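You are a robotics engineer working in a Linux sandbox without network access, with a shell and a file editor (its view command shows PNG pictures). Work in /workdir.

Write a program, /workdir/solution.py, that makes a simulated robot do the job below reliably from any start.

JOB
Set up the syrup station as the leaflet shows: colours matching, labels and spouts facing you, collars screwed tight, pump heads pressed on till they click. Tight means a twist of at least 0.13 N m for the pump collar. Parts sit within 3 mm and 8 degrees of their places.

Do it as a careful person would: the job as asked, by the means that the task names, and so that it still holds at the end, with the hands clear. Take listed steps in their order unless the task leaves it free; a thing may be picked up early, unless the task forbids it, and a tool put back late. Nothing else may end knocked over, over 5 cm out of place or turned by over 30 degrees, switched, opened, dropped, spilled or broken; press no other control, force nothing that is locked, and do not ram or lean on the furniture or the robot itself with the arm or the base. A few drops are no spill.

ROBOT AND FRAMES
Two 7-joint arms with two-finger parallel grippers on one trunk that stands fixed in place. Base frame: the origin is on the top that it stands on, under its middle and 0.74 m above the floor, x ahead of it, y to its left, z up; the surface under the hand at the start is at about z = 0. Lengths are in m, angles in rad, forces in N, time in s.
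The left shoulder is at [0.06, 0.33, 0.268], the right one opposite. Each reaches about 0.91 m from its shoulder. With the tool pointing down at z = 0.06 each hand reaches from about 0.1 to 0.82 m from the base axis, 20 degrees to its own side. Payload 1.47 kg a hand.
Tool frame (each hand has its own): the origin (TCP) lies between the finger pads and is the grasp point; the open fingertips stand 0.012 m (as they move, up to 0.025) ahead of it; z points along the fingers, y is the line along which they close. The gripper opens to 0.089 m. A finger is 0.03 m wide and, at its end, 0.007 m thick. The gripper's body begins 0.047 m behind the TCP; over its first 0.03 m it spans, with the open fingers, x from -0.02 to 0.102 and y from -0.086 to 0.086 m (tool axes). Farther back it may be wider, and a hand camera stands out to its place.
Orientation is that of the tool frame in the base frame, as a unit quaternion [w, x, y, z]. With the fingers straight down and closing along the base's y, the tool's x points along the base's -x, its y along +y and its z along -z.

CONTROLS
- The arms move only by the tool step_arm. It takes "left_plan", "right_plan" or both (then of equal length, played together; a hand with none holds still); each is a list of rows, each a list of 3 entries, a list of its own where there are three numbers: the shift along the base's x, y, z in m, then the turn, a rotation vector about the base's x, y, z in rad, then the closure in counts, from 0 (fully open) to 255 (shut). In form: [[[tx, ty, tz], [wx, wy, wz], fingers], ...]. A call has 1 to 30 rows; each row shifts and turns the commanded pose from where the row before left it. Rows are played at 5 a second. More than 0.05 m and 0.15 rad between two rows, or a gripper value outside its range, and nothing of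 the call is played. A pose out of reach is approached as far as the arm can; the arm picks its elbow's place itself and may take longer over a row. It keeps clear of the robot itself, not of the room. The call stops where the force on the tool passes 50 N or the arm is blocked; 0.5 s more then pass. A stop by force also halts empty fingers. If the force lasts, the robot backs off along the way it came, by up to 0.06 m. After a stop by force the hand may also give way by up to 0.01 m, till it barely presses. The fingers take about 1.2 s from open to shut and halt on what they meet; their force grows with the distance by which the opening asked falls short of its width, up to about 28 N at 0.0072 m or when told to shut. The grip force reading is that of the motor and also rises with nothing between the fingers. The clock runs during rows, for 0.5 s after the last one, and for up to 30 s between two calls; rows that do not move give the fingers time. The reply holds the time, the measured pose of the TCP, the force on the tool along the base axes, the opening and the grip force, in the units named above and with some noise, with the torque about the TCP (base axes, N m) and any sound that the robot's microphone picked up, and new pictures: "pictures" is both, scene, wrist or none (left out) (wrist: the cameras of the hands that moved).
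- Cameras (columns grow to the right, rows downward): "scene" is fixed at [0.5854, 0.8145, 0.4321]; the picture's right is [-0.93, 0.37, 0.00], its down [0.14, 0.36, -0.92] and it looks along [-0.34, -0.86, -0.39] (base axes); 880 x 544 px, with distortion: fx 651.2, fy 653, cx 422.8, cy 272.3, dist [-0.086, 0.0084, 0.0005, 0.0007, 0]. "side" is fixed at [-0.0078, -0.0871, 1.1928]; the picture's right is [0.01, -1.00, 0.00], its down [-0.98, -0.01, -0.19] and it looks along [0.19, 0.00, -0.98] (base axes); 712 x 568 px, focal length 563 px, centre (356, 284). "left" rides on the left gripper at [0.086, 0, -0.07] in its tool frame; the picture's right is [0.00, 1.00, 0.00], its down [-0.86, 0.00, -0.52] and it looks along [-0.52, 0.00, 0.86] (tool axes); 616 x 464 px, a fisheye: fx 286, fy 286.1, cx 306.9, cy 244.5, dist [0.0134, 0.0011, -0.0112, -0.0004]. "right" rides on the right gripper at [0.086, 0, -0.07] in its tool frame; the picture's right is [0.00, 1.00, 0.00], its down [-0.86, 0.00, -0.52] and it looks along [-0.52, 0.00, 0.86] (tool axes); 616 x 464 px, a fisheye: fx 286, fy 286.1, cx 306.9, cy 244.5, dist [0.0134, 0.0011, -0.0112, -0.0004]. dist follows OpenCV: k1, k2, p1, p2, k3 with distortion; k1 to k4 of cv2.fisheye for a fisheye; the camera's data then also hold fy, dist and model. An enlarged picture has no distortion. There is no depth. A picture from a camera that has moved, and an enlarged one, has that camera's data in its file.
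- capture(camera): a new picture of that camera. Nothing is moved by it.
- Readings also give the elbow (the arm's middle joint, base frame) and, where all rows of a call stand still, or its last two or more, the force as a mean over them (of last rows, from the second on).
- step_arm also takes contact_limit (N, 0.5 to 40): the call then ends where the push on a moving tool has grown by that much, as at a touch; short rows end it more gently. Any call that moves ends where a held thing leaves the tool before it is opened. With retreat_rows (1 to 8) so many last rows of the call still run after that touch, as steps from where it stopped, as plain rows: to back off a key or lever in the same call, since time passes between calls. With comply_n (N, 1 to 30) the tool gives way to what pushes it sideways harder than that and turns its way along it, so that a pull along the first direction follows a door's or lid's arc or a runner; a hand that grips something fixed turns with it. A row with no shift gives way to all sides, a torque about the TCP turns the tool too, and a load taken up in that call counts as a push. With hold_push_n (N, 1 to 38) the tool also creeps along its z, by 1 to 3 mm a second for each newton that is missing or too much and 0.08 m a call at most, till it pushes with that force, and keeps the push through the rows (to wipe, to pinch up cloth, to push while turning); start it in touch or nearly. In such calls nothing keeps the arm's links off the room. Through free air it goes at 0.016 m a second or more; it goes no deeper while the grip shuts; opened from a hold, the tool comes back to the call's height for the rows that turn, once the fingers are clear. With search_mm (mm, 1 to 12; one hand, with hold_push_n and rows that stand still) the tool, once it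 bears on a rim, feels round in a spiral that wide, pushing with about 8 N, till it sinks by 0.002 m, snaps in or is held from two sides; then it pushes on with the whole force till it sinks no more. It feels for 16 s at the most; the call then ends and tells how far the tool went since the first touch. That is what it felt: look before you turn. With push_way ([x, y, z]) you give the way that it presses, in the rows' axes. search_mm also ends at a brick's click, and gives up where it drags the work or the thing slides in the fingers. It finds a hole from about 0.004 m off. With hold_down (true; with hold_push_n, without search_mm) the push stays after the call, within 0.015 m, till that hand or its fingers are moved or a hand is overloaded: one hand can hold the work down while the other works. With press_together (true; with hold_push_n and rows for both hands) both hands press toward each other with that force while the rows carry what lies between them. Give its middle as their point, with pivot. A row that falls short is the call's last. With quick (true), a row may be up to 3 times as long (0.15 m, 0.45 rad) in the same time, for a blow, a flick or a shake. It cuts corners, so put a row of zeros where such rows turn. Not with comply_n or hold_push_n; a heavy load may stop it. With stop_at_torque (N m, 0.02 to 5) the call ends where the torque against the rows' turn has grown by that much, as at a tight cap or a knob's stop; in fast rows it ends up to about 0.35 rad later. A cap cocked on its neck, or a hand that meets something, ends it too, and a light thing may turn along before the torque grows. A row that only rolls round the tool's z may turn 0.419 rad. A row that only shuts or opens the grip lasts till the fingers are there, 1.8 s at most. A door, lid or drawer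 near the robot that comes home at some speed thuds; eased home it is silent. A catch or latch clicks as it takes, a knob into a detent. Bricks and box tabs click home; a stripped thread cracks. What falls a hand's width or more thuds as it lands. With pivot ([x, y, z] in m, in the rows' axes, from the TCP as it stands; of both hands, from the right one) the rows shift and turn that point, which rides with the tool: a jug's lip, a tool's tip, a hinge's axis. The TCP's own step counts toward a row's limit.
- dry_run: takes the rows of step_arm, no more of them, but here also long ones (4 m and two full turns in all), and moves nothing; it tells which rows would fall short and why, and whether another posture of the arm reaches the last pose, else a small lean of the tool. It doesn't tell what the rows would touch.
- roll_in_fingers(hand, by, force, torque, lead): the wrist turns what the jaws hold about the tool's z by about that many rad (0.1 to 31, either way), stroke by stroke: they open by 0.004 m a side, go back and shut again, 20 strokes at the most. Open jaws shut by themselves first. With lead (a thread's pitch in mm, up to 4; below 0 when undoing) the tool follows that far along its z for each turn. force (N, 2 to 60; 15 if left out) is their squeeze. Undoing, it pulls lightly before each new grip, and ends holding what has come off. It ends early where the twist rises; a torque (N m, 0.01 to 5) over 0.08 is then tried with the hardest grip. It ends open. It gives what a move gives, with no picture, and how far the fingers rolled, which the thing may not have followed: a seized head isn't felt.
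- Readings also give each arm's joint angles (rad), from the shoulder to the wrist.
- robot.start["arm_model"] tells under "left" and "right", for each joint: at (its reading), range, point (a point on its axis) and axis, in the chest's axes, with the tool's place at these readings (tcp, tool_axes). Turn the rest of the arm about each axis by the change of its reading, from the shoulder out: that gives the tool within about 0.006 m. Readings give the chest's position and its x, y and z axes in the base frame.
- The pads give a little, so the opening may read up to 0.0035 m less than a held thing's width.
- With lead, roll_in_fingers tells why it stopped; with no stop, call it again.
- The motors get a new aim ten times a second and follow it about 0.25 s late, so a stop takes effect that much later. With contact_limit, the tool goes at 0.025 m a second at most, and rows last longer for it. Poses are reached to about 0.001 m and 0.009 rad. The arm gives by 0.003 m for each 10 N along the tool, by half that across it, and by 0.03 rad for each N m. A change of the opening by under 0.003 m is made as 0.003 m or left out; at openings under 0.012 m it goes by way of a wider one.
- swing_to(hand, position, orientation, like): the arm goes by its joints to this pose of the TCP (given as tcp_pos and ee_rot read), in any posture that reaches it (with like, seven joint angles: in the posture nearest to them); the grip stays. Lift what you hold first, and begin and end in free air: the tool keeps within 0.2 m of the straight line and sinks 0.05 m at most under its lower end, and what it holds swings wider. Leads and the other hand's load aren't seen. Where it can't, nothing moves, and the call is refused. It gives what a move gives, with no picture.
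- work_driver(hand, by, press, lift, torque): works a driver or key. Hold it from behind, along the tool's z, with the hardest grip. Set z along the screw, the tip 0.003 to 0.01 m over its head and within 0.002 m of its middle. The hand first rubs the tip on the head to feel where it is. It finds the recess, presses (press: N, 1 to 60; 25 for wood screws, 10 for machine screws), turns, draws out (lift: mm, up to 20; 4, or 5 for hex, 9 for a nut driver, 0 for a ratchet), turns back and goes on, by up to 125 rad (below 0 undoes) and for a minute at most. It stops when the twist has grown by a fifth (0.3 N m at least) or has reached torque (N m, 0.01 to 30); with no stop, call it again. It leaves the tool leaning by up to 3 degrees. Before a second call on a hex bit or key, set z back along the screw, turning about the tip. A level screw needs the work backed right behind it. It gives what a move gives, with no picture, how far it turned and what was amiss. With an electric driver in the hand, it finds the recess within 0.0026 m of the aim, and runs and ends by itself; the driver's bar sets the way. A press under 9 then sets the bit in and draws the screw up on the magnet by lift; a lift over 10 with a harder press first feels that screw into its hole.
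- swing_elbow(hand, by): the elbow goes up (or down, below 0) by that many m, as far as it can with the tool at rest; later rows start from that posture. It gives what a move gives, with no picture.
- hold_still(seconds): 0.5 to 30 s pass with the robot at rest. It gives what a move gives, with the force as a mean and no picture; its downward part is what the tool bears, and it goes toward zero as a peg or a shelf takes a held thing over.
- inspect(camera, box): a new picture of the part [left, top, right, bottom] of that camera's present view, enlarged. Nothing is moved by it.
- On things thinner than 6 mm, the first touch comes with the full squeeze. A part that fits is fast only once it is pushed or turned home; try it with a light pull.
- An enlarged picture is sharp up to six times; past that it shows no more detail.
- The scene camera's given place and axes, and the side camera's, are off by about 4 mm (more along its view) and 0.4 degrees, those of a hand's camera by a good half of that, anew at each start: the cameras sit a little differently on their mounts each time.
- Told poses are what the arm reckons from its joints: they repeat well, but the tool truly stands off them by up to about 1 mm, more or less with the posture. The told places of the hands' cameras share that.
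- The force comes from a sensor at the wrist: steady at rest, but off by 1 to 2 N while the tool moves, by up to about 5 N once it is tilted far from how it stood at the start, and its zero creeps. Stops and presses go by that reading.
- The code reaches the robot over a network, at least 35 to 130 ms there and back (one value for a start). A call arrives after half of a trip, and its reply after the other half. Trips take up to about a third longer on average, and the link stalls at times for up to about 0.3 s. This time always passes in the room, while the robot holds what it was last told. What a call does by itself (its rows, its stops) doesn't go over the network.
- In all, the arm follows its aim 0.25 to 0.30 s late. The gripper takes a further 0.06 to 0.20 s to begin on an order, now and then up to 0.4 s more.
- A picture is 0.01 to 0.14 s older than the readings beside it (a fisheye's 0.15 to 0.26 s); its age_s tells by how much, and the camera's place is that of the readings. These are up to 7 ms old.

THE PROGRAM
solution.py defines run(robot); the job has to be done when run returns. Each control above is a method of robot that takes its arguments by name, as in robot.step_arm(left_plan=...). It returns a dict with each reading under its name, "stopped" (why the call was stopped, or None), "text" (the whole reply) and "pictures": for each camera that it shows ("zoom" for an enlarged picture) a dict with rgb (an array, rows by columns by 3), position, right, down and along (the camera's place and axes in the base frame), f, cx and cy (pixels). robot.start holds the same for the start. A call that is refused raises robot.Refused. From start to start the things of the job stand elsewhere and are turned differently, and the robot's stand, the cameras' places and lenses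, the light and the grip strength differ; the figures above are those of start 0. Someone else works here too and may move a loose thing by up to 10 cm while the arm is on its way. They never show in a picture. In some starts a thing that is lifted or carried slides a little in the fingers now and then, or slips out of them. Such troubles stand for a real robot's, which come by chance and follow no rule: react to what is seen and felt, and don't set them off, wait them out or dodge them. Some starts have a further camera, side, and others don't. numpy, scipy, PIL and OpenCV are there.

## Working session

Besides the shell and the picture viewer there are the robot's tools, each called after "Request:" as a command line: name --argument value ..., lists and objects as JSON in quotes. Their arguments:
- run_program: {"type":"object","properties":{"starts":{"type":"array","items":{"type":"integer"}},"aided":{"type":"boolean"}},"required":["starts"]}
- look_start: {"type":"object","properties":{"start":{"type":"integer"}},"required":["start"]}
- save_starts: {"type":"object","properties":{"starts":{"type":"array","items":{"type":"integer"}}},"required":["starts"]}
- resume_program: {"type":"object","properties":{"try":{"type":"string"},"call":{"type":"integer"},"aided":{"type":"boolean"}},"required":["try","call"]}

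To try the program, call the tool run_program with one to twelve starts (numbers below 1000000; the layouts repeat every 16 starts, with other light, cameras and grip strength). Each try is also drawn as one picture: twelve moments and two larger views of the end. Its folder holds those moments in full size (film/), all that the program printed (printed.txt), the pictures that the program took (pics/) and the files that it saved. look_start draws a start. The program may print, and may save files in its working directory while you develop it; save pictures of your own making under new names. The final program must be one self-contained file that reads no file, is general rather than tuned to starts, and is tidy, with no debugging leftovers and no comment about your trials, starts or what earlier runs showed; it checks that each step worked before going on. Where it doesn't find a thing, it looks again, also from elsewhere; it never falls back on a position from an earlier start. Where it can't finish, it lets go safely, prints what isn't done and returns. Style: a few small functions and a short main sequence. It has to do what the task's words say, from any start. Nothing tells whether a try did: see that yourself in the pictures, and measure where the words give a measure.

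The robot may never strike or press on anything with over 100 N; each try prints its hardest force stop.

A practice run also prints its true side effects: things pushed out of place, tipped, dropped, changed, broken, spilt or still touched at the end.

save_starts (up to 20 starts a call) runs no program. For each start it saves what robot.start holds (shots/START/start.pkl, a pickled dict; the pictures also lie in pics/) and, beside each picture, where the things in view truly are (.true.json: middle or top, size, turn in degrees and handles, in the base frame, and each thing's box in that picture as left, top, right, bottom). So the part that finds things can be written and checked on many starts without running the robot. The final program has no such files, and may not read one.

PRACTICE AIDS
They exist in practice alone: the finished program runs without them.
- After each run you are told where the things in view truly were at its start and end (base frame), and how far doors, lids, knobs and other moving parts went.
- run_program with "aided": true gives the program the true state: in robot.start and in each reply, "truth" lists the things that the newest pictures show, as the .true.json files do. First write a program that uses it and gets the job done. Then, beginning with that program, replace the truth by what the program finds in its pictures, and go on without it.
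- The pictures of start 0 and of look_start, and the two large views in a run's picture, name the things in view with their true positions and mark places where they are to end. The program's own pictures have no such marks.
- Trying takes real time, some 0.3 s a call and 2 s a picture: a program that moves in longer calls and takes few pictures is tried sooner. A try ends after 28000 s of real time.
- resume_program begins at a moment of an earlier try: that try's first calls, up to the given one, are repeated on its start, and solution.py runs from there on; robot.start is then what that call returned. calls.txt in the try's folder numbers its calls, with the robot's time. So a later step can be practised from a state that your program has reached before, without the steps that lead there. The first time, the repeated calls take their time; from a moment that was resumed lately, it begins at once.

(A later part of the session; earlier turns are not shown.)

```bash
. /workdir/dev/env; cd /workdir; cat src/2_*.py src/3_*.py
```

```text
# ---------------------------------------------------------------- arms

OPEN = 0.0888
SHOULDERS = {"left": np.array([0.06, 0.33]), "right": np.array([0.06, -0.33])}
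MAST = [cylinder(48, 0, 90), Solid((-90, -28, 88), (78, 28, 115)), cylinder(20, 0, 900, pose(z=0.1, pitch=-0.25))]
COLUMNS = [cylinder(*size, pose(*at)) for at in SHOULDERS.values() for size in ((64, 0, 9), (50, 0, 170), (62, 170, 330))]
PLUGS = [Solid((-95, -30, 0), (-40, 30, 60), 10, pose(*at)) for at in SHOULDERS.values()]
TRUNK = MAST + COLUMNS + PLUGS
# The robot keeps its hands this far from its columns.
BARRED = [solid.moved(pose(*at)) for at in SHOULDERS.values()
          for solid in (Solid((-92, -62, 0), (81, 62, 112), 62), cylinder(69, 112, 170), cylinder(76, 170, 330))]
# Balls that cover an arm: the joint that each lies by, two joint axes, how far it lies along these, and its radius (mm).
BALLS = np.array([(1, 1, 2, *ball) for ball in ((65, 0, 60), (70, 60, 55), (55, 120, 55), (0, 160, 60), (0, 230, 55))]
                 + [(3, 3, 4, *ball) for ball in ((0, 0, 80), (-65, 0, 55))]
                 + [(5, 3, 4, *ball) for ball in ((-65, -290, 55), (-45, -240, 55), (0, -230, 55), (0, -175, 50))]
                 + [(5, 5, 4, *ball) for ball in ((-35, -125, 45), (-75, -70, 40), (-70, 0, 48), (0, 0, 52))]
                 + [(6, 5, 6, *ball) for ball in ((0, -115, 52), (0, -60, 48), (0, -10, 44))])


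def fingertip(width):
    """How far the fingertips stand ahead of the TCP at this opening."""
    return np.interp(width, [0, 0.028, 0.052, 0.07, OPEN], [0.025, 0.0245, 0.022, 0.018, 0.012])


def hand_solids(width):
    """The gripper in the tool frame: four finger pieces, then linkage, body and camera."""
    w, tip = width * 500, fingertip(width) * 1000
    fingers = [Solid((-15, min(s * w, s * (w + thick)), tip - back), (15, max(s * w, s * (w + thick)), tip - front))
               for s in (-1, 1) for thick, back, front in ((7, 12.5, 0), (12.5, 52, 12.5))]
    links = [Solid((-12, min(s * w, s * (w + 28)), tip - 68), (12, max(s * w, s * (w + 28)), tip - 52)) for s in (-1, 1)]
    return fingers + links + [Solid((-8, -55 - 0.7 * w, tip - 100), (8, 55 + 0.7 * w, tip - 68)),
                              Solid((-29, -52, -150), (29, 52, -47), 15), Solid((-60, -20, -135), (-29, 20, -88)),
                              Solid((29, -6, -140), (72, 6, -100)), Solid((72, -17, -107), (110, 17, -58))]


@cache
def hand_skin(width):
    return np.vstack([solid.skin(0.006 if index < 4 else 0.015) for index, solid in enumerate(hand_solids(width))])


class Arm:
    """One arm: its kinematics and its moves."""

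    def __init__(self, robot, side):
        self.robot, self.side = robot, side
        model = {key: np.array(value) for key, value in robot.start["arm_model"][side].items()}
        self.zero, self.limits, self.axes = model["at"], model["range"], model["axis"]
        self.limits[5, 0] = 0  # the wrist is never bent backwards
        self.points = model["point"] + robot.start["chest position"]
        self.home = np.eye(4)
        self.home[:3] = np.c_[model["tool_axes"].T, model["tcp"] + robot.start["chest position"]]
        self.twists = np.zeros((7, 4, 4))
        self.twists[:, :3, :3] = np.cross(np.eye(3), self.axes[:, None])
        self.twists[:, :3, 3] = np.cross(self.points, self.axes)
        self.closure, self.way_out = 0, None
        self.load, self.rest, self.patience = None, None, 0  # what it holds, how that lay, and the setbacks it may have
        self.grasp = self.first_grasp = None  # the pose of the load in the tool frame: now, and when it was taken
        self.read(robot.start)
        self.aim = self.tool
        self.lens = robot.start["pictures"][side]
        self.mount = inverse(self.tool) @ camera_pose(self.lens)
        self.mount_error = np.eye(4)

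    def forward(self, joints):
        """Tool poses, joint places and joint axes for rows of joint angles."""
        T, places, axes = np.tile(np.eye(4), (len(joints), 1, 1)), [], []
        for twist, point, axis, angle in zip(self.twists, self.points, self.axes, (joints - self.zero).T):
            places.append(T[:, :3, :3] @ point + T[:, :3, 3])
            axes.append(T[:, :3, :3] @ axis)
            angle = angle[:, None, None]
            T = T @ (np.eye(4) + np.sin(angle) * twist + (1 - np.cos(angle)) * (twist @ twist))
        return T @ self.home, np.stack(places, 1), np.stack(axes, 1)

    def posture(self, tools, swivel):
        """Rough joint angles for these tool poses, with the elbow up and swung aside by the swivel."""
        joints = np.tile([0, 0, swivel, 1.9, 0, 1.2, 0], (len(tools), 1))
        x, y = (tools[:, :2, 3] - SHOULDERS[self.side]).T
        joints[:, 0] = np.arctan2(y, x) * np.sign(self.axes[0, 2]) - swivel
        turn = inverse(self.forward(joints)[0]) @ tools
        roll = np.arctan2(turn[:, 1, 0] - turn[:, 0, 1], turn[:, 0, 0] + turn[:, 1, 1])
        joints[:, 6] = roll * np.sign(self.axes[6] @ self.home[:3, 2])
        return joints

    def solve(self, tools, joints):
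        """Joint angles for tool poses, near the given ones, and how far they keep from their ends (-1: out of reach)."""
        joints = joints.copy()
        for _ in range(20):
            T, places, axes = self.forward(joints)
            error = np.c_[tools[:, :3, 3] - T[:, :3, 3], 0.15 * np.cross(T[:, :3, :3], tools[:, :3, :3], axis=1).sum(2)]
            J = np.concatenate([np.cross(axes, T[:, None, :3, 3] - places), 0.3 * axes], 2)
            J[:, 2] = 0
            step = (J @ np.linalg.solve(J.swapaxes(1, 2) @ J + 1e-4 * np.eye(6), error[..., None]))[..., 0]
            joints += step / np.maximum(1, np.abs(step).max(1, keepdims=True) / 0.4)
        joints[:, 6] = (joints[:, 6] + np.pi) % (2 * np.pi) - np.pi
        slack = np.minimum(joints - self.limits[:, 0], self.limits[:, 1] - joints)
        slack[:, 3] = np.minimum(slack[:, 3], joints[:, 3] - 0.55)  # the elbow is straight a little below this
        return joints, np.where(norm(error, axis=1) < 3e-4, slack.min(1), -1)

    def balls(self, joints):
        """The centres of the balls that cover the links, for rows of joint angles."""
        _, places, axes = self.forward(joints)
        joint, across, along = BALLS[:, :3].T
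        shifts = BALLS[:, 3:4] * axes[:, across] + BALLS[:, 4:5] * axes[:, along]
        return places[:, joint] + np.sign(self.axes[0, 2]) * shifts / 1000

    def links(self, joints, margin=0):
        return [block(radius, radius, -radius, radius, radius, pose(*point))
                for point, radius in zip(self.balls(joints[None])[0], BALLS[:, 5] + margin)]

    def body(self, joints, margin=0):
        tool = self.forward(joints[None])[0][0]
        return [solid.moved(tool).grown(margin / 2) for solid in hand_solids(self.width)] + self.links(joints, margin)

    def link_gaps(self, joints, obstacles):
        """How far the links keep from each obstacle, for rows of joint angles."""
        return gaps(self.balls(joints)[:, 4:], obstacles, BALLS[4:, 5] / 1000)

    def gaps(self, joints, skin, obstacles):
        """How far the links and these points on the tool keep from each obstacle, for rows of joint angles."""
        return np.minimum(gaps(apply(self.forward(joints)[0], skin), obstacles), self.link_gaps(joints, obstacles))

    def read(self, reply):
        self.tool = np.eye(4)
        self.tool[:3, :3] = Rotation.from_quat(np.roll(reply[f"{self.side}_ee_rot"], -1)).as_matrix()
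        self.tool[:3, 3] = reply[f"{self.side}_tcp_pos"]
        self.joints = np.array(reply[f"{self.side}_joint angles"])
        self.width = reply[f"{self.side}_gripper_width"]
        self.force = np.array(reply[f"{self.side}_contact_force"])
        if self.load:
            self.load.pose = self.tool @ self.grasp
        return reply

    def rows_between(self, start, target, step):
        shift = target[:3, 3] - start[:3, 3]
        spin = Rotation.from_matrix(target[:3, :3] @ start[:3, :3].T).as_rotvec()
        count = max(1, int(np.ceil(max(norm(shift), norm(spin) / 4) / step)))
        return [[(shift / count).tolist(), (spin / count).tolist(), self.closure]] * count

    def play(self, rows, **options):
        return self.read(self.robot.step_arm(**{f"{self.side}_plan": rows}, **options))

    def move(self, target, step=0.03, **options):
        """Goes straight to the pose, step metres a row. Tells whether it got there."""
        rows = self.rows_between(self.aim, target, step)
        for first in range(0, len(rows), 30):
            reply = self.play(rows[first:first + 30], **options)
            if reply["stopped"] or "out of reach" in reply["text"]:
                self.aim = self.tool
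                return False
        self.aim = target
        return True

    def swing(self, joints):
        target = self.forward(joints[None])[0][0]
        reply = self.read(self.robot.swing_to(
            hand=self.side, position=target[:3, 3].tolist(), like=joints.tolist(),
            orientation=np.roll(Rotation.from_matrix(target[:3, :3]).as_quat(), 1).tolist()))
        self.aim = self.tool if reply["stopped"] else target
        if reply["stopped"]:
            raise Failed(f"the {self.side} arm was stopped on its way: {reply['stopped']}")

    def jaws(self, width):
        self.closure = int(np.clip(round(255 * (1 - width / OPEN)), 0, 255))
        self.play([[[0, 0, 0], [0, 0, 0], self.closure]])

    def push(self, force, rows=1, step=np.zeros(3), **options):
        """Creeps down till the tool bears with this force, and shifts it by the step in each row."""
        reply = self.play([[step.tolist(), [0, 0, 0], self.closure]] * rows, hold_push_n=force, push_way=[0, 0, -1], **options)
        self.aim = self.tool
        return reply

    def settle(self):
        self.read(self.robot.hold_still(seconds=0.5))


# ---------------------------------------------------------------- the things of the job

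COLOURS = ("red", "green", "yellow")
POCKETS = [pose(0.0353, y, 0.010) for y in (0.088, 0, -0.088)]
RECESS = pose(-0.044, 0, 0.010)
LEAD = 0.003  # of a collar's thread
HOLDERS = [pose(0.0655, y, 0.100) for y in (0.075, 0, -0.075)]
SHAPES = {
    "rack": [block(78, 140, 0, 16), Solid((-8, -140, 0), (78, 140, 42))],
    "stand": [block(87.5, 110, 0, 10), Solid((47, -110, 10), (84, 110, 100))]
    + [cylinder(3, 10, 19, pose(-0.031, y)) for y in (-0.075, 0, 0.075)],
    "leaflet": [block(1, 210, 8, 306, at=pose(-0.101, pitch=0.524)),
                Solid((-50, -210, 0), (97, 210, 85)), Solid((2, -210, 0), (70, 210, 175))],
    "pan": [block(26, 120, 0, 2)] + [block(1.4, 120, 0, 15.7, at=pose(x)) for x in (-0.0245, 0.0245)]
    + [block(26, 1.4, 0, 15.7, at=pose(y=y)) for y in (-0.1185, 0.1185)],
    "grate": [block(22, 116, 15, 20)] + [block(2, 116, 0, 20, at=pose(x)) for x in (-0.02, 0.02)],
    "bottle": [block(28, 28, 0, 103.5, 8, profile=[(0, 2), (2.5, 0), (86, 0), (92, 2), (103.5, 14.5)]), cylinder(13.3, 103.5, 122)],
    "pump": [cylinder(13.5, 0, 4), cylinder(9, 4, 18), cylinder(6.2, 18, 29), cylinder(4.5, 29, 39, bevel=1.3),
             cylinder(8.3, -39, 0), cylinder(3, -88, -39)],
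    "collar": [cylinder(17.75, 0, 17, bevel=2.2)],
    "head": [cylinder(14, 14, 27, bevel=2), cylinder(7.5, 0, 14), cylinder(3.5, 12, 48, pose(z=0.0198, pitch=-np.pi / 2)),
             cylinder(3.5, 0, 12.5, pose(-0.048, 0, 0.0198, pitch=-2.39))],
}
OUTLINED = {"rack": 2, "stand": 2, "leaflet": 1, "pan": 0, "grate": 0, "bottle": 1, "pump": 6, "collar": 1, "head": 4}
HOLE = np.diag([1.0, -1, 1, 1])  # turns a rim inside out
UNDER = pose(roll=np.pi)  # puts a rim on the underside
RIMS = {
    "rack": [block(29.1, 29.1, 0, 32, at=pocket) for pocket in POCKETS] + [block(27, 121.6, 0, 6, at=RECESS), SHAPES["rack"][1]],
    "pan": [block(25.8, 119.8, 0, 15.7, 3), block(25.8, 119.8, -1, 0, 3, UNDER)],
    "grate": [block(22, 116, 0, 20), block(22, 116, -1, 0, at=UNDER)]
    + [block(18, 4, 0, 20, at=pose(y=y) @ HOLE) for y in (-0.106, -0.092, 0.092, 0.106)],
    "bottle": [cylinder(13.5, 0, 122), cylinder(9.2, 0, 122)] * 2,  # the lip counts double: the glass has faint edges
    "pump": SHAPES["pump"][:4],
    "collar": [cylinder(9.7, 0, 17), cylinder(14.5, -1, 0, UNDER)],
    "head": [cylinder(12, 0, 27), cylinder(7.5, -1, 0, UNDER), cylinder(4.5, -1, 0, UNDER)],
}
ROUND, TRAYS = ("pump", "collar"), ("pan", "grate")
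SYMMETRY = {"pan": 2, "grate": 2, "bottle": 4, "pump": 12, "collar": 12}
TONES = {"rack": "wood", "stand": "wood", "leaflet": "white", "pan": "cool", "grate": "cool", "pump": "white", "collar": "dark"}

# A hold: the part's width, the openings before and after, the fingertips' height on the part, the hand's turns,
# the places on it (ahead of and aside from its middle), and how far above its final place the part is let go.
Hold = namedtuple("Hold", "width opening release tips yaws places spare", defaults=(range(0, 360, 30), [(0, 0)], 0))
ABOUT_MIDDLE = [(0, 0), (-0.008, 0), (0.008, 0)]
ALONG = (-0.018, -0.045, -0.075, 0.03, 0.07)  # behind a tray's middle, the camera has its near end in view
HOLDS = {
    "pan": Hold(0.003, 0.024, 0.016, 0.0055, (90, 270), list(product(ALONG, (-0.0245, 0.0245))), 0.0055),
    "grate": Hold(0.044, 0.0525, 0.049, 0.009, (90, 270), list(product(ALONG, [0])), 0.0105),
    "bottle": Hold(0.056, 0.078, 0.064, 0.066, (0, 90, 180, 270)),
    "pump": Hold(0.018, 0.036, 0.028, 0.006),
    "collar": Hold(0.0355, 0.054, 0.045, 0.0035, range(0, 360, 15), ABOUT_MIDDLE, 0.005),
    "head": Hold(0.028, 0.046, 0.038, 0.014, (0, 180, 15, 165, 195, 345, 30, 150, 210, 330), ABOUT_MIDDLE, 0.0095),
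}
# A way to rest: the part's pose over a point on the table, and the hold from above. Apart from the upright one,
# these holds leave room for the other hand to take the part over.
Rest = namedtuple("Rest", "pose hold")
OFF_MIDDLE = (90, 270), [(ahead, 0) for ahead in (-0.025, 0.025, -0.06, 0.06)]
TUMBLED = {
    "pan": [Rest(pose(z=0.0157) @ UNDER, Hold(0.052, 0.07, 0.066, 0.0035, *OFF_MIDDLE))],
    "grate": [Rest(pose(z=0.02) @ UNDER, Hold(0.044, 0.062, 0.058, 0.005, *OFF_MIDDLE))],
    "bottle": [Rest(pose(-0.046, 0, 0.028, pitch=np.pi / 2), Hold(0.056, 0.078, 0.07, 0.018, (0, 180)))],
    "pump": [Rest(pose(0.02, 0, 0.0135, pitch=1.45), Hold(0.0166, 0.036, 0.03, 0.0035, (0, 180)))],
    "collar": [Rest(pose(z=0.017) @ UNDER, Hold(0.0355, 0.054, 0.05, 0.005, places=ABOUT_MIDDLE)),
               Rest(pose(-0.0085, 0, 0.01775, pitch=np.pi / 2), Hold(0.0355, 0.054, 0.05, 0.008, (0, 180)))],
    "head": [Rest(pose(z=0.027) @ UNDER, Hold(0.015, 0.034, 0.03, 0.0175, places=ABOUT_MIDDLE))]
    + [Rest(pose(0.034, 0.0198 * np.sin(side * roll), z, 0, pitch, side * roll), Hold(0.007, 0.028, 0.022, 0.003, (0, 180)))
       for z, pitch, roll in ((0.007, -0.145, 1.166), (0.014, -0.19, np.pi / 2)) for side in (1, -1)],
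}
RESTS = {kind: [Rest(np.eye(4), HOLDS.get(kind)), *TUMBLED.get(kind, ())] for kind in SHAPES}
FACES = [0, np.pi / 2, np.pi, -np.pi / 2]


class Thing:
    """A thing of the job. A part belongs at the pose seat in the frame of its base."""

    def __init__(self, kind, base=None, seat=None, colour=None):
        self.kind, self.base, self.seat, self.colour = kind, base, seat, colour
        self.tone = colour or TONES[kind]
        self.pose, self.found, self.placed, self.done, self.setbacks = None, False, False, False, 0
        self.share = 0  # how much of its outline was found when it was last measured
        self.upset = False  # whether it may have fallen over
        self.faces = {}  # while a bottle's label is not known: for the turn of each face, the evidence that it bears it

    def __str__(self):
        return f"{self.colour} {self.kind}" if self.colour else self.kind

    def solids(self):
        return [] if self.pose is None else [solid.moved(self.pose) for solid in SHAPES[self.kind]]

    def skin(self):
        return apply(self.pose, skin_of(self.kind))

    def goal(self):
        return pose(*(self.base.pose @ self.seat)[:3, 3], heading(self.bases()[-1].pose))

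    def loose(self):
        """Its pose when it is in its place, but not yet made fast."""
        return raised(self.goal(), {"collar": 0.005, "head": 0.0045}.get(self.kind, 0))

    def bases(self):
        return [self.base, *self.base.bases()] if self.base else []

    def landmark(self):
        """The thing that is measured to tell where this one is: for a tray in its place, the rack."""
        return self.bases()[-1] if self.placed and self.kind in TRAYS else self

    def is_seat(self, T):
        """Whether the pose T lies at the part's place, however it is turned."""
        offset = T[:3, 3] - self.goal()[:3, 3] if self.base and self.base.found else np.ones(3)
        return norm(offset[:2]) < 0.012 and abs(offset[2]) < 0.012 and upright(T)

    def sits(self):
        """Whether the part is in its place and turned as it should be."""
        askew = min(abs(heading(inverse(self.goal() @ turn) @ self.pose)) for turn in turns(self.kind))
        return self.placed and (askew < 0.1 or self.kind in ROUND)


def upright(T):
    return T[2, 2] > 0.7


def lying(T):
    return abs(T[2, 2]) < 0.5


def rest_of(kind, T):
    return max(RESTS[kind], key=lambda rest: rest.pose[2, :3] @ T[2, :3])


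@cache
def skin_of(kind):
    return np.vstack([solid.skin() for solid in SHAPES[kind]])


def tray_ends(kind, points):
    """Which of these points of a part lie at the one end and which at the other, if it is a tray."""
    return (np.outer([1, -1], points[:, 1]) > 0.112) & (kind in TRAYS)


def turns(kind):
    """The turns about its upright axis that leave a part the same."""
    count = 1 if kind == "bottle" else SYMMETRY.get(kind, 1)
    return [pose(yaw=yaw) for yaw in np.arange(count) * 2 * np.pi / count]
```

```bash
. /workdir/dev/env; cd /workdir; cat src/6_*.py
```

```text
# ---------------------------------------------------------------- finding things

FLAT = np.array([0.008, 0.008, 0, 0, 0, 0.08])
# Ways in which a part may sit between the jaws: its tilt, its scatter, and how much better it has to suit the picture.
SLIDES = [(0, [0.0015, 0.001, 0.001, 0.003, 0.006, 0.005], 0), (0, [0.004, 0.001, 0.005, 0.003, 0.006, 0.005], 0.05)] + [
    (tilt, [0.004, 0.001, 0.005, 0.01, 0.08, 0.015], 0.1 + 0.1 * abs(tilt)) for tilt in (0, 0.25, -0.25, 0.5, -0.5)]
MOUNT_SLOP = np.array([0.002, 0.002, 0.004, 0.005, 0.005, 0.005])
# The share of a thing's outline that has to be found.
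SURE = {"pan": 0.6, "grate": 0.62, "bottle": 0.56, "pump": 0.68, "collar": 0.66, "head": 0.6}
REVERSED = [pose(yaw=np.pi)]
LOOKALIKES = {"rack": REVERSED, "stand": REVERSED, "grate": [pose(y=0.014), pose(y=-0.014)],
              "bottle": [pose(yaw=np.pi / 6), pose(yaw=-np.pi / 6)]}
SPOUT = np.linspace([-0.018, 0, 0.02], [-0.048, 0, 0.02], 10)
SPOUT_TURNS = np.array([pose(yaw=yaw) for yaw in np.arange(14) * np.pi / 7])
SWEEP = np.vstack([*apply(SPOUT_TURNS, SPOUT), skin_of("head")])
PALM = Solid((-29, -54, -150), (25, 54, -47))
LABEL = np.array([[(-0.0285, y, z) for y in np.linspace(-0.015, 0.015, 11)] for z in np.arange(0.02, 0.09, 0.001)])
STRIPS = np.array([[(x, y, 0.01) for y in np.linspace(-0.1, 0.1, 41)] for x in (-0.012, -0.004, 0.004, 0.012, -0.05, -0.04, 0.04, 0.05)])
CELLS = np.array(list(product(np.arange(-0.14, 0.8, 0.04), np.arange(-0.86, 0.87, 0.04), [0.02])))


def photograph(scene, arm):
    arm.settle()
    picture = scene.robot.capture(camera=arm.side)["pictures"][arm.side]
    hand = [solid.grown(1.5) for solid in hand_solids(arm.width)[:7]] + [PALM]
    blinds = [solid.moved(arm.tool) for solid in hand] + arm.links(arm.joints)[:-7] + scene.partner(arm)
    return View(picture, camera_pose(picture) @ arm.mount_error, MAST + COLUMNS + blinds)


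def enlarge(scene, arm, view, points):
    """The part of the view round these points, enlarged where that helps."""
    pixels = np.clip(view.project(points), 0, view.size)
    middle, half = (pixels.min(0) + pixels.max(0)) / 2, max(0.55 * np.ptp(pixels, axis=0).max() + 14, 45)
    if half > 190:
        return view
    box = np.clip(np.r_[middle - half, middle + half], 0, np.tile(view.size, 2)).astype(int)
    picture = scene.robot.inspect(camera=arm.side, box=box.tolist())["pictures"]["zoom"]
    return View(picture, view.camera @ inverse(camera_pose(view.picture)) @ camera_pose(picture), view.blinds, view.camera)


def readings(scene, thing, T):
    """The poses that a thing which seems to be at T may have: resting there, turned another way, or the other way up."""
    if thing.placed or thing is scene.leaflet or thing.is_seat(T) or thing.kind == "pump" and upright(T):
        return [T]
    rest = rest_of(thing.kind, T).pose
    spot = T @ inverse(rest)
    spot = pose(*spot[:2, 3], scene.ground(thing, spot[:3, 3]), heading(spot))
    flips = [other.pose for other in RESTS[thing.kind] if other.pose is not rest and lying(other.pose) == lying(rest)]
    shifts = [np.eye(4), *(REVERSED if lying(rest) else LOOKALIKES.get(thing.kind, ()))]
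    unsure = thing.kind == "head" or thing.upset and thing.kind not in TRAYS
    return [spot @ shift @ way for way in [rest, *flips * unsure] for shift in shifts]


def match(scene, view, thing, T, freedom=FLAT):
    """The pose near T at which a resting thing suits the picture best, and the share of its outline found there."""
    fits = [fit([view], thing, start, freedom, scene.cover(thing))[:2] for start in readings(scene, thing, T)]
    return max(fits, key=lambda result: result[1] + 0.06 * (thing.found and result is fits[0]))


def trace_spout(scene, view, head, T, share):
    """Tries a head's spout all round: its disc suits the picture whichever way that points."""
    starts = [start for start in T @ SPOUT_TURNS if view.shows(apply(start, SPOUT), scene.cover(head)).mean() > 0.7]
    fits = [fit([view], head, start, FLAT * [0.3, 0.3, 0, 0, 0, 1.5], scene.cover(head))[:2] for start in starts]
    return max([(T, share)] + [result for result in fits if result[1] > max(share + 0.05, 0.65)], key=lambda result: result[1])


def locate(scene, arm, view, thing, T, freedom=FLAT, bar=0):
    """Measures a thing near the pose T in an enlarged picture. Tells whether it is there."""
    view = enlarge(scene, arm, view, apply(T, SWEEP if thing.kind == "head" else skin_of(thing.kind)))
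    T, share = match(scene, view, thing, T, freedom)
    if thing.kind == "head" and 0.35 < share < 0.85 and not lying(T):
        T, share = trace_spout(scene, view, thing, T, share)
    if there := share > max(SURE.get(thing.kind, 0.5) * (0.8 if thing.found else 1), bar):
        scene.update(thing, T)
        thing.share = share
    return there


def guesses(scene, view, thing):
    """Poses that are worth a closer look for a missing thing."""
    if thing is scene.leaflet:
        wide = np.array([0.03, 0.04, 0, 0, 0, 0.1])
        return [match(scene, view, thing, scene.rack.pose @ pose(0.29, y), wide)[0] for y in (0, -0.09, 0.09)]
    poses = [] if thing.pose is None else [thing.pose]
    if thing.setbacks and thing.base.found:
        poses.append(thing.loose())
    rests = [rest.pose for rest in RESTS[thing.kind] if upright(rest.pose) or thing.upset and lying(rest.pose)]
    if thing.kind == "pump":
        poses, rests = poses + [scene.stand.pose @ holder for holder in HOLDERS if scene.stand.found], rests[1:]
    area = [] if thing is scene.rack else [WORK_AREA.moved(scene.rack.pose)]
    for rest in rests:
        poses += [T for T in spots(scene, view, thing, rest) if not area or gap(T[:3, 3], area) < 0][:4]
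    return poses


def is_dark(view, T):
    """Whether a tray at pose T is darker than what lies beside it, as the grate is and the pan is not."""
    darkness = sample(view.tone("dark"), view.project(apply(T, STRIPS)))
    return np.median(darkness[:4]) > np.median(darkness[4:]) + 0.2


def in_sight(scene, view, thing, T):
    """How much of a thing at pose T the view shows, if no other thing is known to be there."""
    if thing.kind in TRAYS and is_dark(view, T) != (thing.kind == "grate"):
        return 0
    holders = thing.bases() if thing.is_seat(T) else [scene.stand] if thing.kind == "pump" else []
    riders = [other for other in scene.things if other.placed and thing in other.bases()]
    skin, others = apply(T, skin_of(thing.kind)), scene.cover(thing, *holders, *riders, *scene.pumps * (thing is scene.stand))
    shown = view.shows(skin, others)
    whole = thing.kind not in TRAYS or max(shown[end].mean() for end in tray_ends(thing.kind, skin_of(thing.kind))) > 0.7
    return shown.mean() * (whole and gap(skin, MAST + COLUMNS + others).min() > -0.004)


def look_for(scene, arm, view, thing):
    """Searches one picture for a missing thing."""
    matches = [match(scene, view, thing, guess) for guess in guesses(scene, view, thing)]
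    for T, share in sorted(matches, key=lambda result: -result[1])[:4]:
        if share > 0.4 and in_sight(scene, view, thing, T) > 0.6 and locate(scene, arm, view, thing, T):
            thing.placed, thing.faces = thing.is_seat(thing.pose), dict.fromkeys(FACES * (thing.kind == "bottle"), 0)
            return


def suspects(bottle):
    """The turns of those faces of a bottle that may still bear its label, the likeliest first."""
    ranked = sorted(bottle.faces, key=lambda turn: -bottle.faces[turn])
    return [turn for turn in ranked if bottle.faces[turn] > bottle.faces[ranked[0]] - 0.25]


def readable(scene, view, bottle):
    """Those suspects among a bottle's faces that the view shows well."""
    faces = {turn: bottle.pose @ pose(yaw=turn) for turn in suspects(bottle)}
    return [turn for turn, face in faces.items()
            if -(ray := view.eye - apply(face, LABEL[40])[5]) @ face[:3, 0] > 0.27 * norm(ray)
            and view.shows(apply(face, LABEL[15::10, ::2]), scene.cover(bottle)).mean() > 0.85]


def label_contrast(view, bottle, turn):
    """How much whiter the label's two bands are on a bottle's face than the colour below and between them."""
    rows = sample(view.tone("white") - view.tone(bottle.tone), view.project(apply(bottle.pose @ pose(yaw=turn), LABEL)))
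    return max(min(np.percentile(rows[k + 10:k + 24], 30), np.percentile(rows[k + 43:k + 54], 30))
               - max(rows[k:k + 5].mean(), np.percentile(rows[k + 26:k + 41], 25)) for k in range(0, 16, 2))


def take_label(bottle):
    """Turns a bottle's frame to the face that most likely bears its label."""
    bottle.pose, bottle.faces = bottle.pose @ pose(yaw=suspects(bottle)[0]), {}


def read_label(scene, arm, view, bottle):
    """Weighs the faces that the view shows, till only one is left."""
    if shown := readable(scene, view, bottle):
        view = enlarge(scene, arm, view, bottle.skin())
    for turn in shown:
        bottle.faces[turn] += label_contrast(view, bottle, turn) - 0.4
    if len(suspects(bottle)) == 1:
        take_label(bottle)


def unread(scene, things):
    return [thing for thing in things if thing.found and thing.faces and upright(thing.pose) and not scene.holder(thing)]


def scan(scene, arm, view, things):
    """Searches one picture for the missing things, for a better measure of the roughly known ones, and for labels."""
    for thing in things:
        if not thing.found and (scene.rack.found or thing is scene.rack):
            look_for(scene, arm, view, thing)
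        elif thing.found and thing.share < 0.75 and not thing.placed and thing.kind != "pump" and not scene.holder(thing):
            if norm(thing.pose[:3, 3] - view.eye) < 0.6 and in_sight(scene, view, thing, thing.pose) > 0.9:
                locate(scene, arm, view, thing, thing.pose, bar=thing.share)
    for bottle in unread(scene, things):
        read_label(scene, arm, view, bottle)


@cache
def viewpoints(arm):
    """Joint angles from which this hand can look over the table, and the views that it would have."""
    tools = np.array([downward(x, y, VIEW_HEIGHT, yaw) for x, y, yaw in product(
        np.arange(-0.1, 0.6, 0.12), np.arange(-0.66, 0.67, 0.12), np.arange(8) * np.pi / 4)])
    joints, slack = arm.solve(tools, arm.posture(tools, 0))
    blinds = [MAST + COLUMNS + [solid.moved(tool) for solid in hand_solids(OPEN)[:-2]] + arm.links(angles)[:-7]
              for tool, angles in zip(tools[slack > 0.25], joints[slack > 0.25])]
    return joints[slack > 0.25], [View(arm.lens, tool @ arm.mount, blind) for tool, blind in zip(tools[slack > 0.25], blinds)]


def choose_view(scene, arms, worth, used):
    """Takes one of the arms to the viewpoint, not yet used, whose view is worth most."""
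    options = []
    for arm in arms:
        joints, views = viewpoints(arm)
        room = arm.gaps(joints, outer_skin(arm)[::5], scene.fixtures() + scene.solids([arm.load]) + scene.parked.get(arm, [])).min(1)
        options += [(worth(view) * (1 if arm is scene.active else 0.7), arm, angles, view)
                    for angles, view, free in zip(joints, views, room > 0.04) if free and view not in used]
    for _, arm, angles, view in sorted(options, key=lambda option: -option[0])[:12]:
        used.append(view)
        if take_turn(scene, arm, angles):
            return
    raise Failed("there is no way to a place to look from")


def sought(scene, things):
    """How much each cell of the table is worth looking at for these things: most where they were last seen."""
    weights = np.zeros(len(CELLS))
    area = block(200, 400, -1000, 1000, at=pose(0.3)) if scene.rack.pose is None else WORK_AREA.moved(scene.rack.pose)
    for thing in things:
        if not thing.found:
            near = scene.rack.pose @ pose(0.29) if thing is scene.leaflet and scene.rack.found else thing.pose
            weights += 0.002 + (0 if near is None else 0.02 * (norm(CELLS[:, :2] - near[:2, 3], axis=1) < 0.15))
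    return weights * (area.distance(CELLS) < 0)


def survey(scene, things, used):
    """Looks from a dozen places at most, till the things are found and the bottles' labels read."""
    interest = np.ones(len(CELLS))
    for _ in range(12):
        if all(thing.found for thing in things) and not unread(scene, things):
            return
        view = photograph(scene, scene.active)
        scan(scene, scene.active, view, things)
        cover, bottles = scene.cover(), unread(scene, things)
        covered = lambda view: view.shows(CELLS, cover) * np.clip(3.5 - 5 * norm(CELLS - view.eye, axis=1), 0, 1)
        interest *= 1 - 0.85 * covered(view)
        weights = interest * sought(scene, things)
        if bottles or weights.any():
            choose_view(scene, scene.arms, lambda view: covered(view) @ weights + sum(
                len(readable(scene, view, bottle)) / len(suspects(bottle)) * (0.8 - norm(bottle.pose[:3, 3] - view.eye))
                for bottle in bottles), used)
    for bottle in unread(scene, things):
        take_label(bottle)


def find(scene, things):
    """Searches the table for those of the things that are missing, several times over if need be."""
    used = []
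    for attempt in range(4):
        survey(scene, things, used)
        if not (missing := [thing for thing in things if not thing.found]):
            return
        print("Looking again for: " + ", ".join(map(str, missing)))
        for thing in things:  # it may have fallen over, or one thing may have been taken for another
            thing.upset, thing.share = thing.upset or thing in missing, 0
            thing.found &= attempt != 1 or thing.placed or thing.base is None or bool(scene.holder(thing))
    raise Stuck("not found: " + ", ".join(map(str, missing)))


def calibrate(scene, arm):
    """Measures how a hand's camera sits on its mount, from pictures of the rack taken from three sides."""
    rack, views, used = scene.rack, [], []
    for count in range(6):
        choose_view(scene, [arm], lambda view: 3 + view.shows(rack.skin()[::9]).mean() - norm(view.eye - rack.pose[:3, 3]) - sum(
            0.5 * max(view.mount[:3, 0] @ earlier.mount[:3, 0] + 0.3, 0) for earlier in views), used)
        wide = photograph(scene, arm)
        views.append(enlarge(scene, arm, wide, rack.skin()))
        scan(scene, arm, wide, [scene.leaflet, scene.stand])
        T, share, error = fit(views[-3:], rack, rack.pose, FLAT, scene.cover(rack), slop=MOUNT_SLOP)
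        if count >= 2 and share > 0.6:
            arm.mount_error, rack.share, scene.stand.share = error, share, 0
            return scene.update(rack, T)
    rack.found = False
    raise Failed(f"the {arm.side} camera can't be set by the rack")


def review(scene, arm, view):
    """Checks that the loose things round the hand are still where they were."""
    for thing in scene.things:
        loose = thing.found and not thing.placed and thing is not arm.load and thing.kind not in ("pump", "leaflet")
        if loose and norm(thing.skin()[:, :2] - arm.tool[:2, 3], axis=1).min() < 0.15:
            if view.shows(thing.skin(), scene.cover(thing)).mean() > 0.6:
                thing.found = (fit([view], thing, thing.pose, FLAT / 3, scene.cover(thing))[1] > 0.5
                               or locate(scene, arm, view, thing, thing.pose))
    if missing := [str(thing) for thing in scene.things if not thing.found]:
        raise Failed("no longer in its place: " + ", ".join(missing))


def measure_load(scene, arm, view):
    """Measures how the held part sits: as it was last seen, as it was taken, or slid from there. Tells whether it showed."""
    thing, pads = arm.load, pose(z=fingertip(arm.width) - 0.006)
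    view, best, best_share = enlarge(scene, arm, view, thing.skin()), None, 0.35
    ways = [(pads @ pose(pitch=tilt) @ inverse(pads) @ arm.first_grasp, *rest) for tilt, *rest in SLIDES]
    for grasp, scatter, handicap in ways[:None if thing.kind in TRAYS else 3] + [(arm.grasp, SLIDES[0][1], 0.04)]:
        if best_share + handicap < 1:
            scatter = np.multiply(scatter, [1, 1, 1, 1, 1, 8 if thing.kind == "head" else 1])
            T, share, _ = fit([view], thing, arm.tool @ grasp, scatter, scene.cover(thing), arm.tool @ pads)
            if share - handicap > best_share:
                best, best_share = T, share - handicap
    if best is not None:
        thing.pose, arm.grasp = best, inverse(arm.tool) @ best
    return best is not None
```

```bash
. /workdir/dev/env; cd /workdir; cat dev/misdrop.py dev/build.sh dev/t_poise.py; sed -n 1,80p dev/harness.py
```

```text
# ---- dev: trays only; kinds in MISDROP are let go off their place, others get a vision error
DR=np.random.default_rng();_slide_in=slide_in;DONE=set()
def slide_in(arm,target):
    t=arm.load;G=t.goal()
    if t in DONE: return _slide_in(arm,target)
    DONE.add(t)
    if t.kind in MISDROP:
        a,b=(.0035,.008) if t.kind=='pan' else (.004,.012);o=[(a,0),(-a,0),(0,b),(0,-b)][DR.integers(4)];log('MISDROP',t,o)
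        flat=G@pose(*o,HOLDS[t.kind].spare+.003);flat=min((flat,flat@pose(yaw=np.pi)),key=lambda T:norm(T-target@arm.grasp))
        lower(arm,raised(flat@inverse(arm.grasp),.01));arm.move(flat@inverse(arm.grasp),.002,contact_limit=5);return
    if t.kind=='grate':
        e=DR.choice([-.002,0,.002]),DR.uniform(-.006,.006),0,DR.uniform(-.007,.007);log('ERROR',np.array(e)*1e3)
        target=G@pose(*e)@inverse(G)@target
    _slide_in(arm,target)
traced('downhill',None,lambda r,a,t,x:f"{t.goal()[:3,:3].T@r*1e3}")
def STOP(scene,part):
    if part.kind=='bottle':
        photograph(scene,scene.active);T={KIND.get(t['name']):t for t in H['truth']};R=true_pose(T['rack'])[1]@RECESS
        print('END',*[f"{k} {(inverse(R)@true_pose(T[k])[1])[:3,3]*1e3} t{T[k]['tilt']}" for k in('pan','grate') if k in T]);return True
LIMIT=1000
#!/bin/sh
cd /workdir && cat src/[0-9]*.py "$@" > solution.py && python -c "import ast;ast.parse(open('solution.py').read())" && wc -l solution.py
"""ways for the trays in all layouts, from truth"""
import sys;sys.path.insert(0,'/workdir/dev')
from sim import *
import sim
def stop(scene,part):
    if part.kind=='bottle': raise Stuck('x')
    return G.advance(scene,part)
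g['advance']=stop
def go_over(S,t,w,*a):
    OUT.append(f'{t}: {desc(w)[:-14]}');return G.go_over(S,t,w,*a)
g['go_over']=go_over;g['print']=lambda *a:OUT.append(a[0]) if 'Trying' in a[0] else 0
for n in sys.argv[1:]: play(int(n))


# ======================================================== DEV HARNESS
import pickle, time, hashlib, traceback, base64, sys
np.set_printoptions(precision=1, suppress=True, linewidth=200)
KIND={'syrup rack':'rack','pump stand':'stand','leaflet':'leaflet','drip pan':'pan','drip grate':'grate','syrup pump':'pump','pump collar':'collar','pump head':'head'}
H=dict(calls=0,time=0,truth=[],fits=[],states={},scene=None,events=[])
def true_pose(t):
    k=KIND.get(t['name'],'bottle');T=pose(*t['centre'][:2],t['foot_top_z'][0],np.radians(t['yaw']+90))
    if k=='head': T=T@pose(0.0225)
    if k=='pump': T=T@pose(z=0.088)
    return k,T
_print=print;LOG=open('log.txt','w');SUMMARY=[]
def log(*a): _print(f"[{H['calls']} {H['time']:.0f}s]",*a,file=LOG,flush=True)
def print(*a): log('***',*a);SUMMARY.append(f"[{H['calls']}] "+' '.join(map(str,a)).replace('Trying again: ',''))
def off_truth(thing,T):
    c=[(norm(U[:3,3]-T[:3,3]),U,t) for t in H['truth'] for k,U in [true_pose(t)] if k==thing.kind]
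    if not c: return 'no truth'
    d,U,t=min(c,key=lambda x:x[0]);n=SYMMETRY.get(thing.kind,1);a=(heading(T)-heading(U)+np.pi/n)%(2*np.pi/n)-np.pi/n
    return f"err {(T-U)[:3,3]*1e3} "+(f"{np.degrees(a):.1f}deg " if n<12 else '')+(f"tilt {t['tilt']}" if t['tilt'] else '')+(' !!' if d>.003 and thing.kind!='leaflet' else '')
class Proxy:
    def __init__(s,r,start): s._r=r;s.start=start;s.Refused=r.Refused
    def __getattr__(s,name):
        f=getattr(s._r,name)
        def call(**k):
            H['calls']+=1
            try: r=f(**k)
            except s._r.Refused as e: H['calls']-=1;log('REFUSED',name,str(e)[:200],np.array(k.get('like',0))*10,np.array(k.get('position',0))*1e3);raise
            H['time']=r.get('time',H['time'])
            if 'hold_push_n' in k or name=='roll_in_fingers': log('PUSH',k.get('hold_push_n'),k.get('search_mm'),[np.array(r[a+'_tcp_pos'])*1e3 for a in('left','right') if a+'_plan' in k],[x for x in r['text'].split('\n') if not x.startswith(('left_','right_','chest','time'))],[np.array(r[a+'_contact_force']) for a in('left','right') if a+'_plan' in k])
            if name=='swing_to' and (dev:=np.abs(np.array(r[k['hand']+'_joint angles'])-k['like']).max())>.15: log('SWING off by %.2f'%dev)
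            if name=='capture' and 'truth' in r: H['truth']=r['truth']
            if r.get('stopped') or 'heard' in r or 'out of reach' in r['text'] or name=='dry_run' and 'every row' not in r['text']:
                log(name,'stopped:',str(r.get('stopped')).replace('the force on the tool changed by as much as was asked','touch').split(';')[0],'heard:',r.get('heard'),[np.array(r[a+'_contact_force']) for a in('left','right') if a+'_plan' in k and a+'_contact_force' in r],r['text'][:300] if name=='dry_run' or 'out of reach' in r['text'] else '')
            return r
        return call
def flat_solids(ss): return [(s.low,s.high,s.radius,s.at,s.profile) for s in ss]
def flat_view(v): return dict(pic={k:x for k,x in v.picture.items() if k!='rgb'},key=hashlib.md5(np.ascontiguousarray(v.picture['rgb']).tobytes()).hexdigest(),camera=v.camera,mount=v.mount,blinds=flat_solids(v.blinds))
_fit=fit
def fit(views,thing,start,freedom,others=(),pivot=None,slop=np.zeros(6)):
    r=_fit(views,thing,start,freedom,others,pivot,slop);who=[sys._getframe(i).f_code.co_name for i in range(1,7)]
    H['fits'].append(dict(call=H['calls'],who=who,kind=thing.kind,colour=thing.colour,placed=thing.placed,views=[flat_view(v) for v in views],start=start,freedom=freedom,others=flat_solids(others),pivot=pivot,slop=slop,result=r,truth=H['truth']))
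    H['last']=r
    return r
_photograph=photograph
def photograph(scene,arm):
    v=_photograph(scene,arm);H['events'].append(dict(call=H['calls'],view=flat_view(v),truth=H['truth'],who=sys._getframe(1).f_code.co_name,state=state_of(scene)));return v
_match=match
def match(*a,**k):
    H['match']=_match(*a,**k);return H['match']
_trace_spout=trace_spout
def trace_spout(*a,**k):
    H['match']=_trace_spout(*a,**k);return H['match']
_locate=locate
def locate(scene,arm,view,thing,T,*a,**k):
    ok=_locate(scene,arm,view,thing,T,*a,**k);U,share=H['match'][:2]
    log(' ',sys._getframe(1).f_code.co_name,'locate',arm.side[0],thing,'ok' if ok else 'NO',f'{share:.2f} at',U[:3,3]*1e3,'moved',(U-T)[:3,3]*1e3,off_truth(thing,U));return ok
_measure_load=measure_load
def measure_load(scene,arm,view,*a,**k):
    G=arm.grasp
    try: return _measure_load(scene,arm,view,*a,**k)
    finally:
        U=arm.load.pose;log('  load',arm.load,' '.join('%.2f'%f['result'][1] for f in H['fits'] if f['call']==H['calls'] and 'measure_load' in f['who'][:3]),'shift',(arm.grasp-G)[:3,3]*1e3,'turn',np.degrees(Rotation.from_matrix(arm.grasp[:3,:3]@G[:3,:3].T).as_rotvec()),'width %.1f'%(arm.width*1e3),off_truth(arm.load,U))
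def traced(name,before=None,after=None):
    f=globals()[name]
    def g(*a,**k):
        if before: log(name,before(*a,**k))
        t=time.process_time();r=f(*a,**k)
        if after: log(name,'->',after(r,*a,**k),'cpu %.1f'%(time.process_time()-t))
        return r
    globals()[name]=g
def way_text(w):
    if w.cost==np.inf: return 'NONE'
    T=w.at@w.grip;return f"{w.arm.side[0]} c{w.cost:.1f} pitch{np.degrees(np.arccos(min(1,-T[2,2]))):.0f} sw{w.joints[2]:.1f} sh{norm(w.hover[:2,3]-T[:2,3])*100:.0f} at {T[:3,3]*1e3}"
def state_of(S):
    ix=lambda t:None if t is None else S.things.index(t)
    return dict(things=[{k:(dict(v) if k=='faces' else v.copy() if isinstance(v,np.ndarray) else v) for k,v in vars(t).items() if k not in('base',)} for t in S.things],active=S.arms.index(S.active),
                arms=[dict(load=ix(a.load),**{k:getattr(a,k) for k in('closure','grasp','first_grasp','aim','mount','mount_error','tool','joints','width','patience')},rest=[r is a.rest for r in RESTS[a.load.kind]].index(True) if a.load else 0) for a in S.arms])
_advance=advance
def advance(scene,part):
```

```bash
. /workdir/dev/env; cd /workdir; sed -n 80,130p dev/harness.py; grep -h "proud ->" runs/03[2-8]*/log.txt | head -3; for r in runs/0{28,29,32,34,36,37,38}_*; do echo -n "${r#runs/}: "; grep -h -B1 "proud ->" $r/log.txt | grep -E "grate" | sed -E 's/.*proud -> //; s/cpu.*//' | tr '\n' ' ' | cut -c1-110; echo; done
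```

```text
def advance(scene,part):
    H['scene']=scene;H['states'][H['calls']]=state_of(scene);log('==== advance',part,scene.things.index(part),'cpu %.0f'%time.process_time(),'rss',H.get('rss'))
    dump()
    if STOP and STOP(scene,part) or H['time']>LIMIT: raise KeyboardInterrupt
    return _advance(scene,part)
traced('go_over',lambda S,t,w,*a,**k:f'{t} {way_text(w)}')
traced('choose_view',None,lambda r,S,*a,**k:f'{S.active.side} {S.active.tool[:3,3]*1e3} yaw {np.degrees(heading(S.active.tool)):.0f}')
traced('calibrate',None,lambda r,S,a:f"{a.side} share {H['last'][1]:.2f} mount {a.mount_error[:3,3]*1e3} {Rotation.from_matrix(a.mount_error[:3,:3]).as_rotvec()*1e3} rack {off_truth(S.rack,S.rack.pose)}")
traced('read_label',None,lambda r,S,a,v,b:f"{b} faces {[round(float(x),2) for x in b.faces.values()]} "+(str([round(np.degrees(heading(inverse(true_pose(t)[1])@b.pose))) for t in H['truth'] if 'bottle' in t['name'] and norm(np.array(t['centre'][:2])-b.pose[:2,3])<.02]) if not b.faces else ''))
traced('grip',None,lambda r,a,t,x:f'width {a.width*1e3:.1f}')
traced('proud',None,lambda r,a,t:f'{t} {r*1e3:.1f} force {a.force}')
traced('slide_in',None,lambda r,a,T:f"tool-target {(a.tool-T)[:3,3]*1e3} force {a.force}")
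traced('seat',None,lambda r,a,T:f"tool-target {(a.tool-T)[:3,3]*1e3} force {a.force}")
STOP=None;RESUME=None;LIMIT=3600
def dump():
    import resource
    with open('log.pkl','ab') as f: pickle.dump(dict(fits=H['fits'],events=H['events'],states=H['states'],start=H['keep']),f)
    H.update(fits=[],events=[],states={},rss=resource.getrusage(0).ru_maxrss//1024)
_run=run
def run(robot):
    start=robot.start
    if RESUME:
        saved=pickle.loads(base64.b64decode(RESUME));start=dict(saved['start'],**{k:v for k,v in robot.start.items() if k!='pictures'});H['calls']=saved['call']
    P=Proxy(robot,start);H['truth']=start.get('truth',[])
    keep={k:v for k,v in start.items() if k!='pictures'};keep['pictures']={c:dict(p,rgb=np.zeros_like(p['rgb'])[:,:,:0]) for c,p in start['pictures'].items() if c in('left','right')}
    H['keep']=keep
    try:
        if not RESUME: return _run(P)
        S=Scene(P);st=saved['state'];S.active=S.arms[st['active']]
        for t,d in zip(S.things,st['things']): vars(t).update({k:v for k,v in d.items() if k not in('tone','seat')})
        for a,d in zip(S.arms,st['arms']): vars(a).update(d);a.load=None if d['load'] is None else S.things[d['load']];a.rest=a.load and RESTS[a.load.kind][d['rest']]
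        S.parked={S.other(a):a.body(berths(S,a)[0],BERTH) for a in S.arms}
        try:
            for parts in S.steps: do_step(S,parts)
        except Stuck as e: print('Stopped:',e)
        finish(S);print('left',[str(p) for ps in S.steps for p in ps if not p.done])
    except KeyboardInterrupt: log('stop asked')
    except Exception: print(traceback.format_exc()[-1200:])
    finally:
        dump();log('end cpu %.0f'%time.process_time());_print(' | '.join(dict((x.split('] ',1)[1],x) for x in SUMMARY).values())[-600:])
[115 169s] proud -> pan -0.2 force [ 0.1 -0.6  1. ] cpu 0.0
[165 255s] proud -> grate -0.4 force [ 0.1 -0.4  0.8] cpu 0.0
[718 1272s] proud -> red head 4.3 force [-0.4  0.2  0.6] cpu 0.0
028_start0: grate -1.2 force [0.1 0.2 0.3]  

028_start10: grate -0.8 force [ 0.2  0.2 -0.1]  

028_start11: 
028_start13: grate -4.6 force [ 0.4 -0.2  0.5]  

028_start15: 
028_start5: grate -0.7 force [0.2 0.  0.7]  

028_start8: grate -0.6 force [-0.8 -1.8  3.3]  

028_start9: grate -0.4 force [-0.8 -0.4  1. ]  

029_start0: grate -1.2 force [0.  0.2 0.4]  

029_start11: grate -0.6 force [0.  0.9 3.4]  

029_start12: grate -0.8 force [0.  0.1 0.9]  

029_start13: grate -0.5 force [ 0.1 -0.8  1. ]  

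029_start14: grate -0.6 force [-0.3 -0.3  0.6]  

029_start15: grate 10.8 force [0.5 0.  0.6]  grate 6.6 force [ 0.4 -0.3  0.6]  grate 6.9 force [ 0.9 -0.1 -0.1]  

029_start4: grate -0.3 force [-0.5 -0.3  0.6]  

029_start7: grate -0.8 force [-0.1  0.1  0.6]  

032_start33: grate -0.4 force [ 0.1 -0.4  0.8]  

032_start34: grate 9.0 force [0.4 0.5 0.6]  grate -0.3 force [-0.2  0.3  0.4]  

032_start35: grate -0.9 force [-0.1  0.1  0.8]  

032_start38: 
032_start41: grate -0.8 force [-0.4  0.   0.4]  

032_start42: 
032_start45: grate 6.7 force [-0.4 -0.2  1.3]  grate 0.1 force [-0.3 -0.3  0.8]  

032_start47: 
034_start49: grate -0.3 force [-0.1 -0.6  0.7]  

034_start50: grate -0.5 force [ 0.3 -0.1  1.1]  

034_start51: grate 6.3 force [-0.3  0.1  0.8]  grate -0.5 force [-0.2  0.3  0.7]  

034_start53: grate -0.7 force [ 0.2 -1.1  1. ]  

034_start54: grate -0.4 force [ 0.5 -0.9  0.6]  

034_start58: grate -0.1 force [ 0.1 -0.2  0.6]  

034_start61: grate -0.8 force [-0.2 -0.2  0.8]  

034_start63: grate 5.5 force [ 0.5 -0.1  0.5]  grate 5.5 force [0.3 0.  0.2]  grate 5.7 force [0.3 0.8 0.6]  grate 6.3 forc

036_start66: grate 5.3 force [0.  0.4 0.8]  grate 5.4 force [0.  0.2 1.1]  grate 5.2 force [-0.1  0.1  0.2]  grate 5.4 forc

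036_start67: grate -0.6 force [-0.3 -0.1  0.4]  

036_start69: grate -0.8 force [-0.1 -0.1  0.3]  

036_start71: grate -0.9 force [ 0.4 -0.4  0.3]  

036_start72: grate -0.6 force [0.8 0.  0.7]  

036_start74: grate -1.5 force [-0.2  0.2  0.8]  

036_start75: grate 8.5 force [ 0.5 -0.5  0.4]  grate 0.5 force [0.2 0.  0.5]  

036_start79: grate -0.1 force [-0.2  0.3  0.8]  

037_start0: grate -1.4 force [-0.1 -0.1  0.6]  

037_start45: grate -0.0 force [-0.4 -0.2  1.1]  

037_start5: grate -0.5 force [ 0.2 -0.1  0.4]  

037_start51: grate -0.6 force [-0.4 -0.1  1.1]  

037_start6: grate -1.1 force [-0.6  0.4  0.8]  

037_start63: grate -0.8 force [0.6 0.3 0.3]  

037_start66: grate -1.0 force [ 0.7 -0.2  0.9]  

037_start71: grate -0.9 force [ 0.3 -0.4  0.6]  

037_start75: 
037_start8: 
038_start11: grate 11.7 force [-0.6 -0.3  0.4]  grate 11.6 force [-0.6 -0.5  0.4]  grate 11.6 force [ 0.  -0.5  0.3]  grate

038_start24: 
038_start5: grate 5.8 force [0.4 0.  1. ]  grate 8.1 force [ 0.4 -0.1  0.6]  grate 3.5 force [ 0.1 -0.7  0.8]  grate 8.1 f

038_start6: grate -0.2 force [-0.6  0.1  1.4]  

038_start63: grate 11.1 force [0.5 0.2 0.4]  grate 11.2 force [0.3 0.  0.4]  grate 11.1 force [ 0.2 -0.1  0.4]  grate 8.2 f

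038_start66: grate 5.2 force [-0.1  0.   0.9]  grate 3.0 force [ 0.2 -0.3  0.6]  grate 7.6 force [-0.4  0.3  1.3]  grate 2.

038_start75: grate 5.8 force [ 0.2 -0.3  0.4]  grate -0.9 force [0.1 0.2 0.3]  grate -0.8 force [0.  0.  0.4]  grate -0.8 f

038_start8: grate 6.0 force [0.4 0.  0.3]  grate 8.2 force [-0.3 -0.6  0.2]  grate 5.1 force [-0.2  0.   0.2]  grate 8.1 f
```

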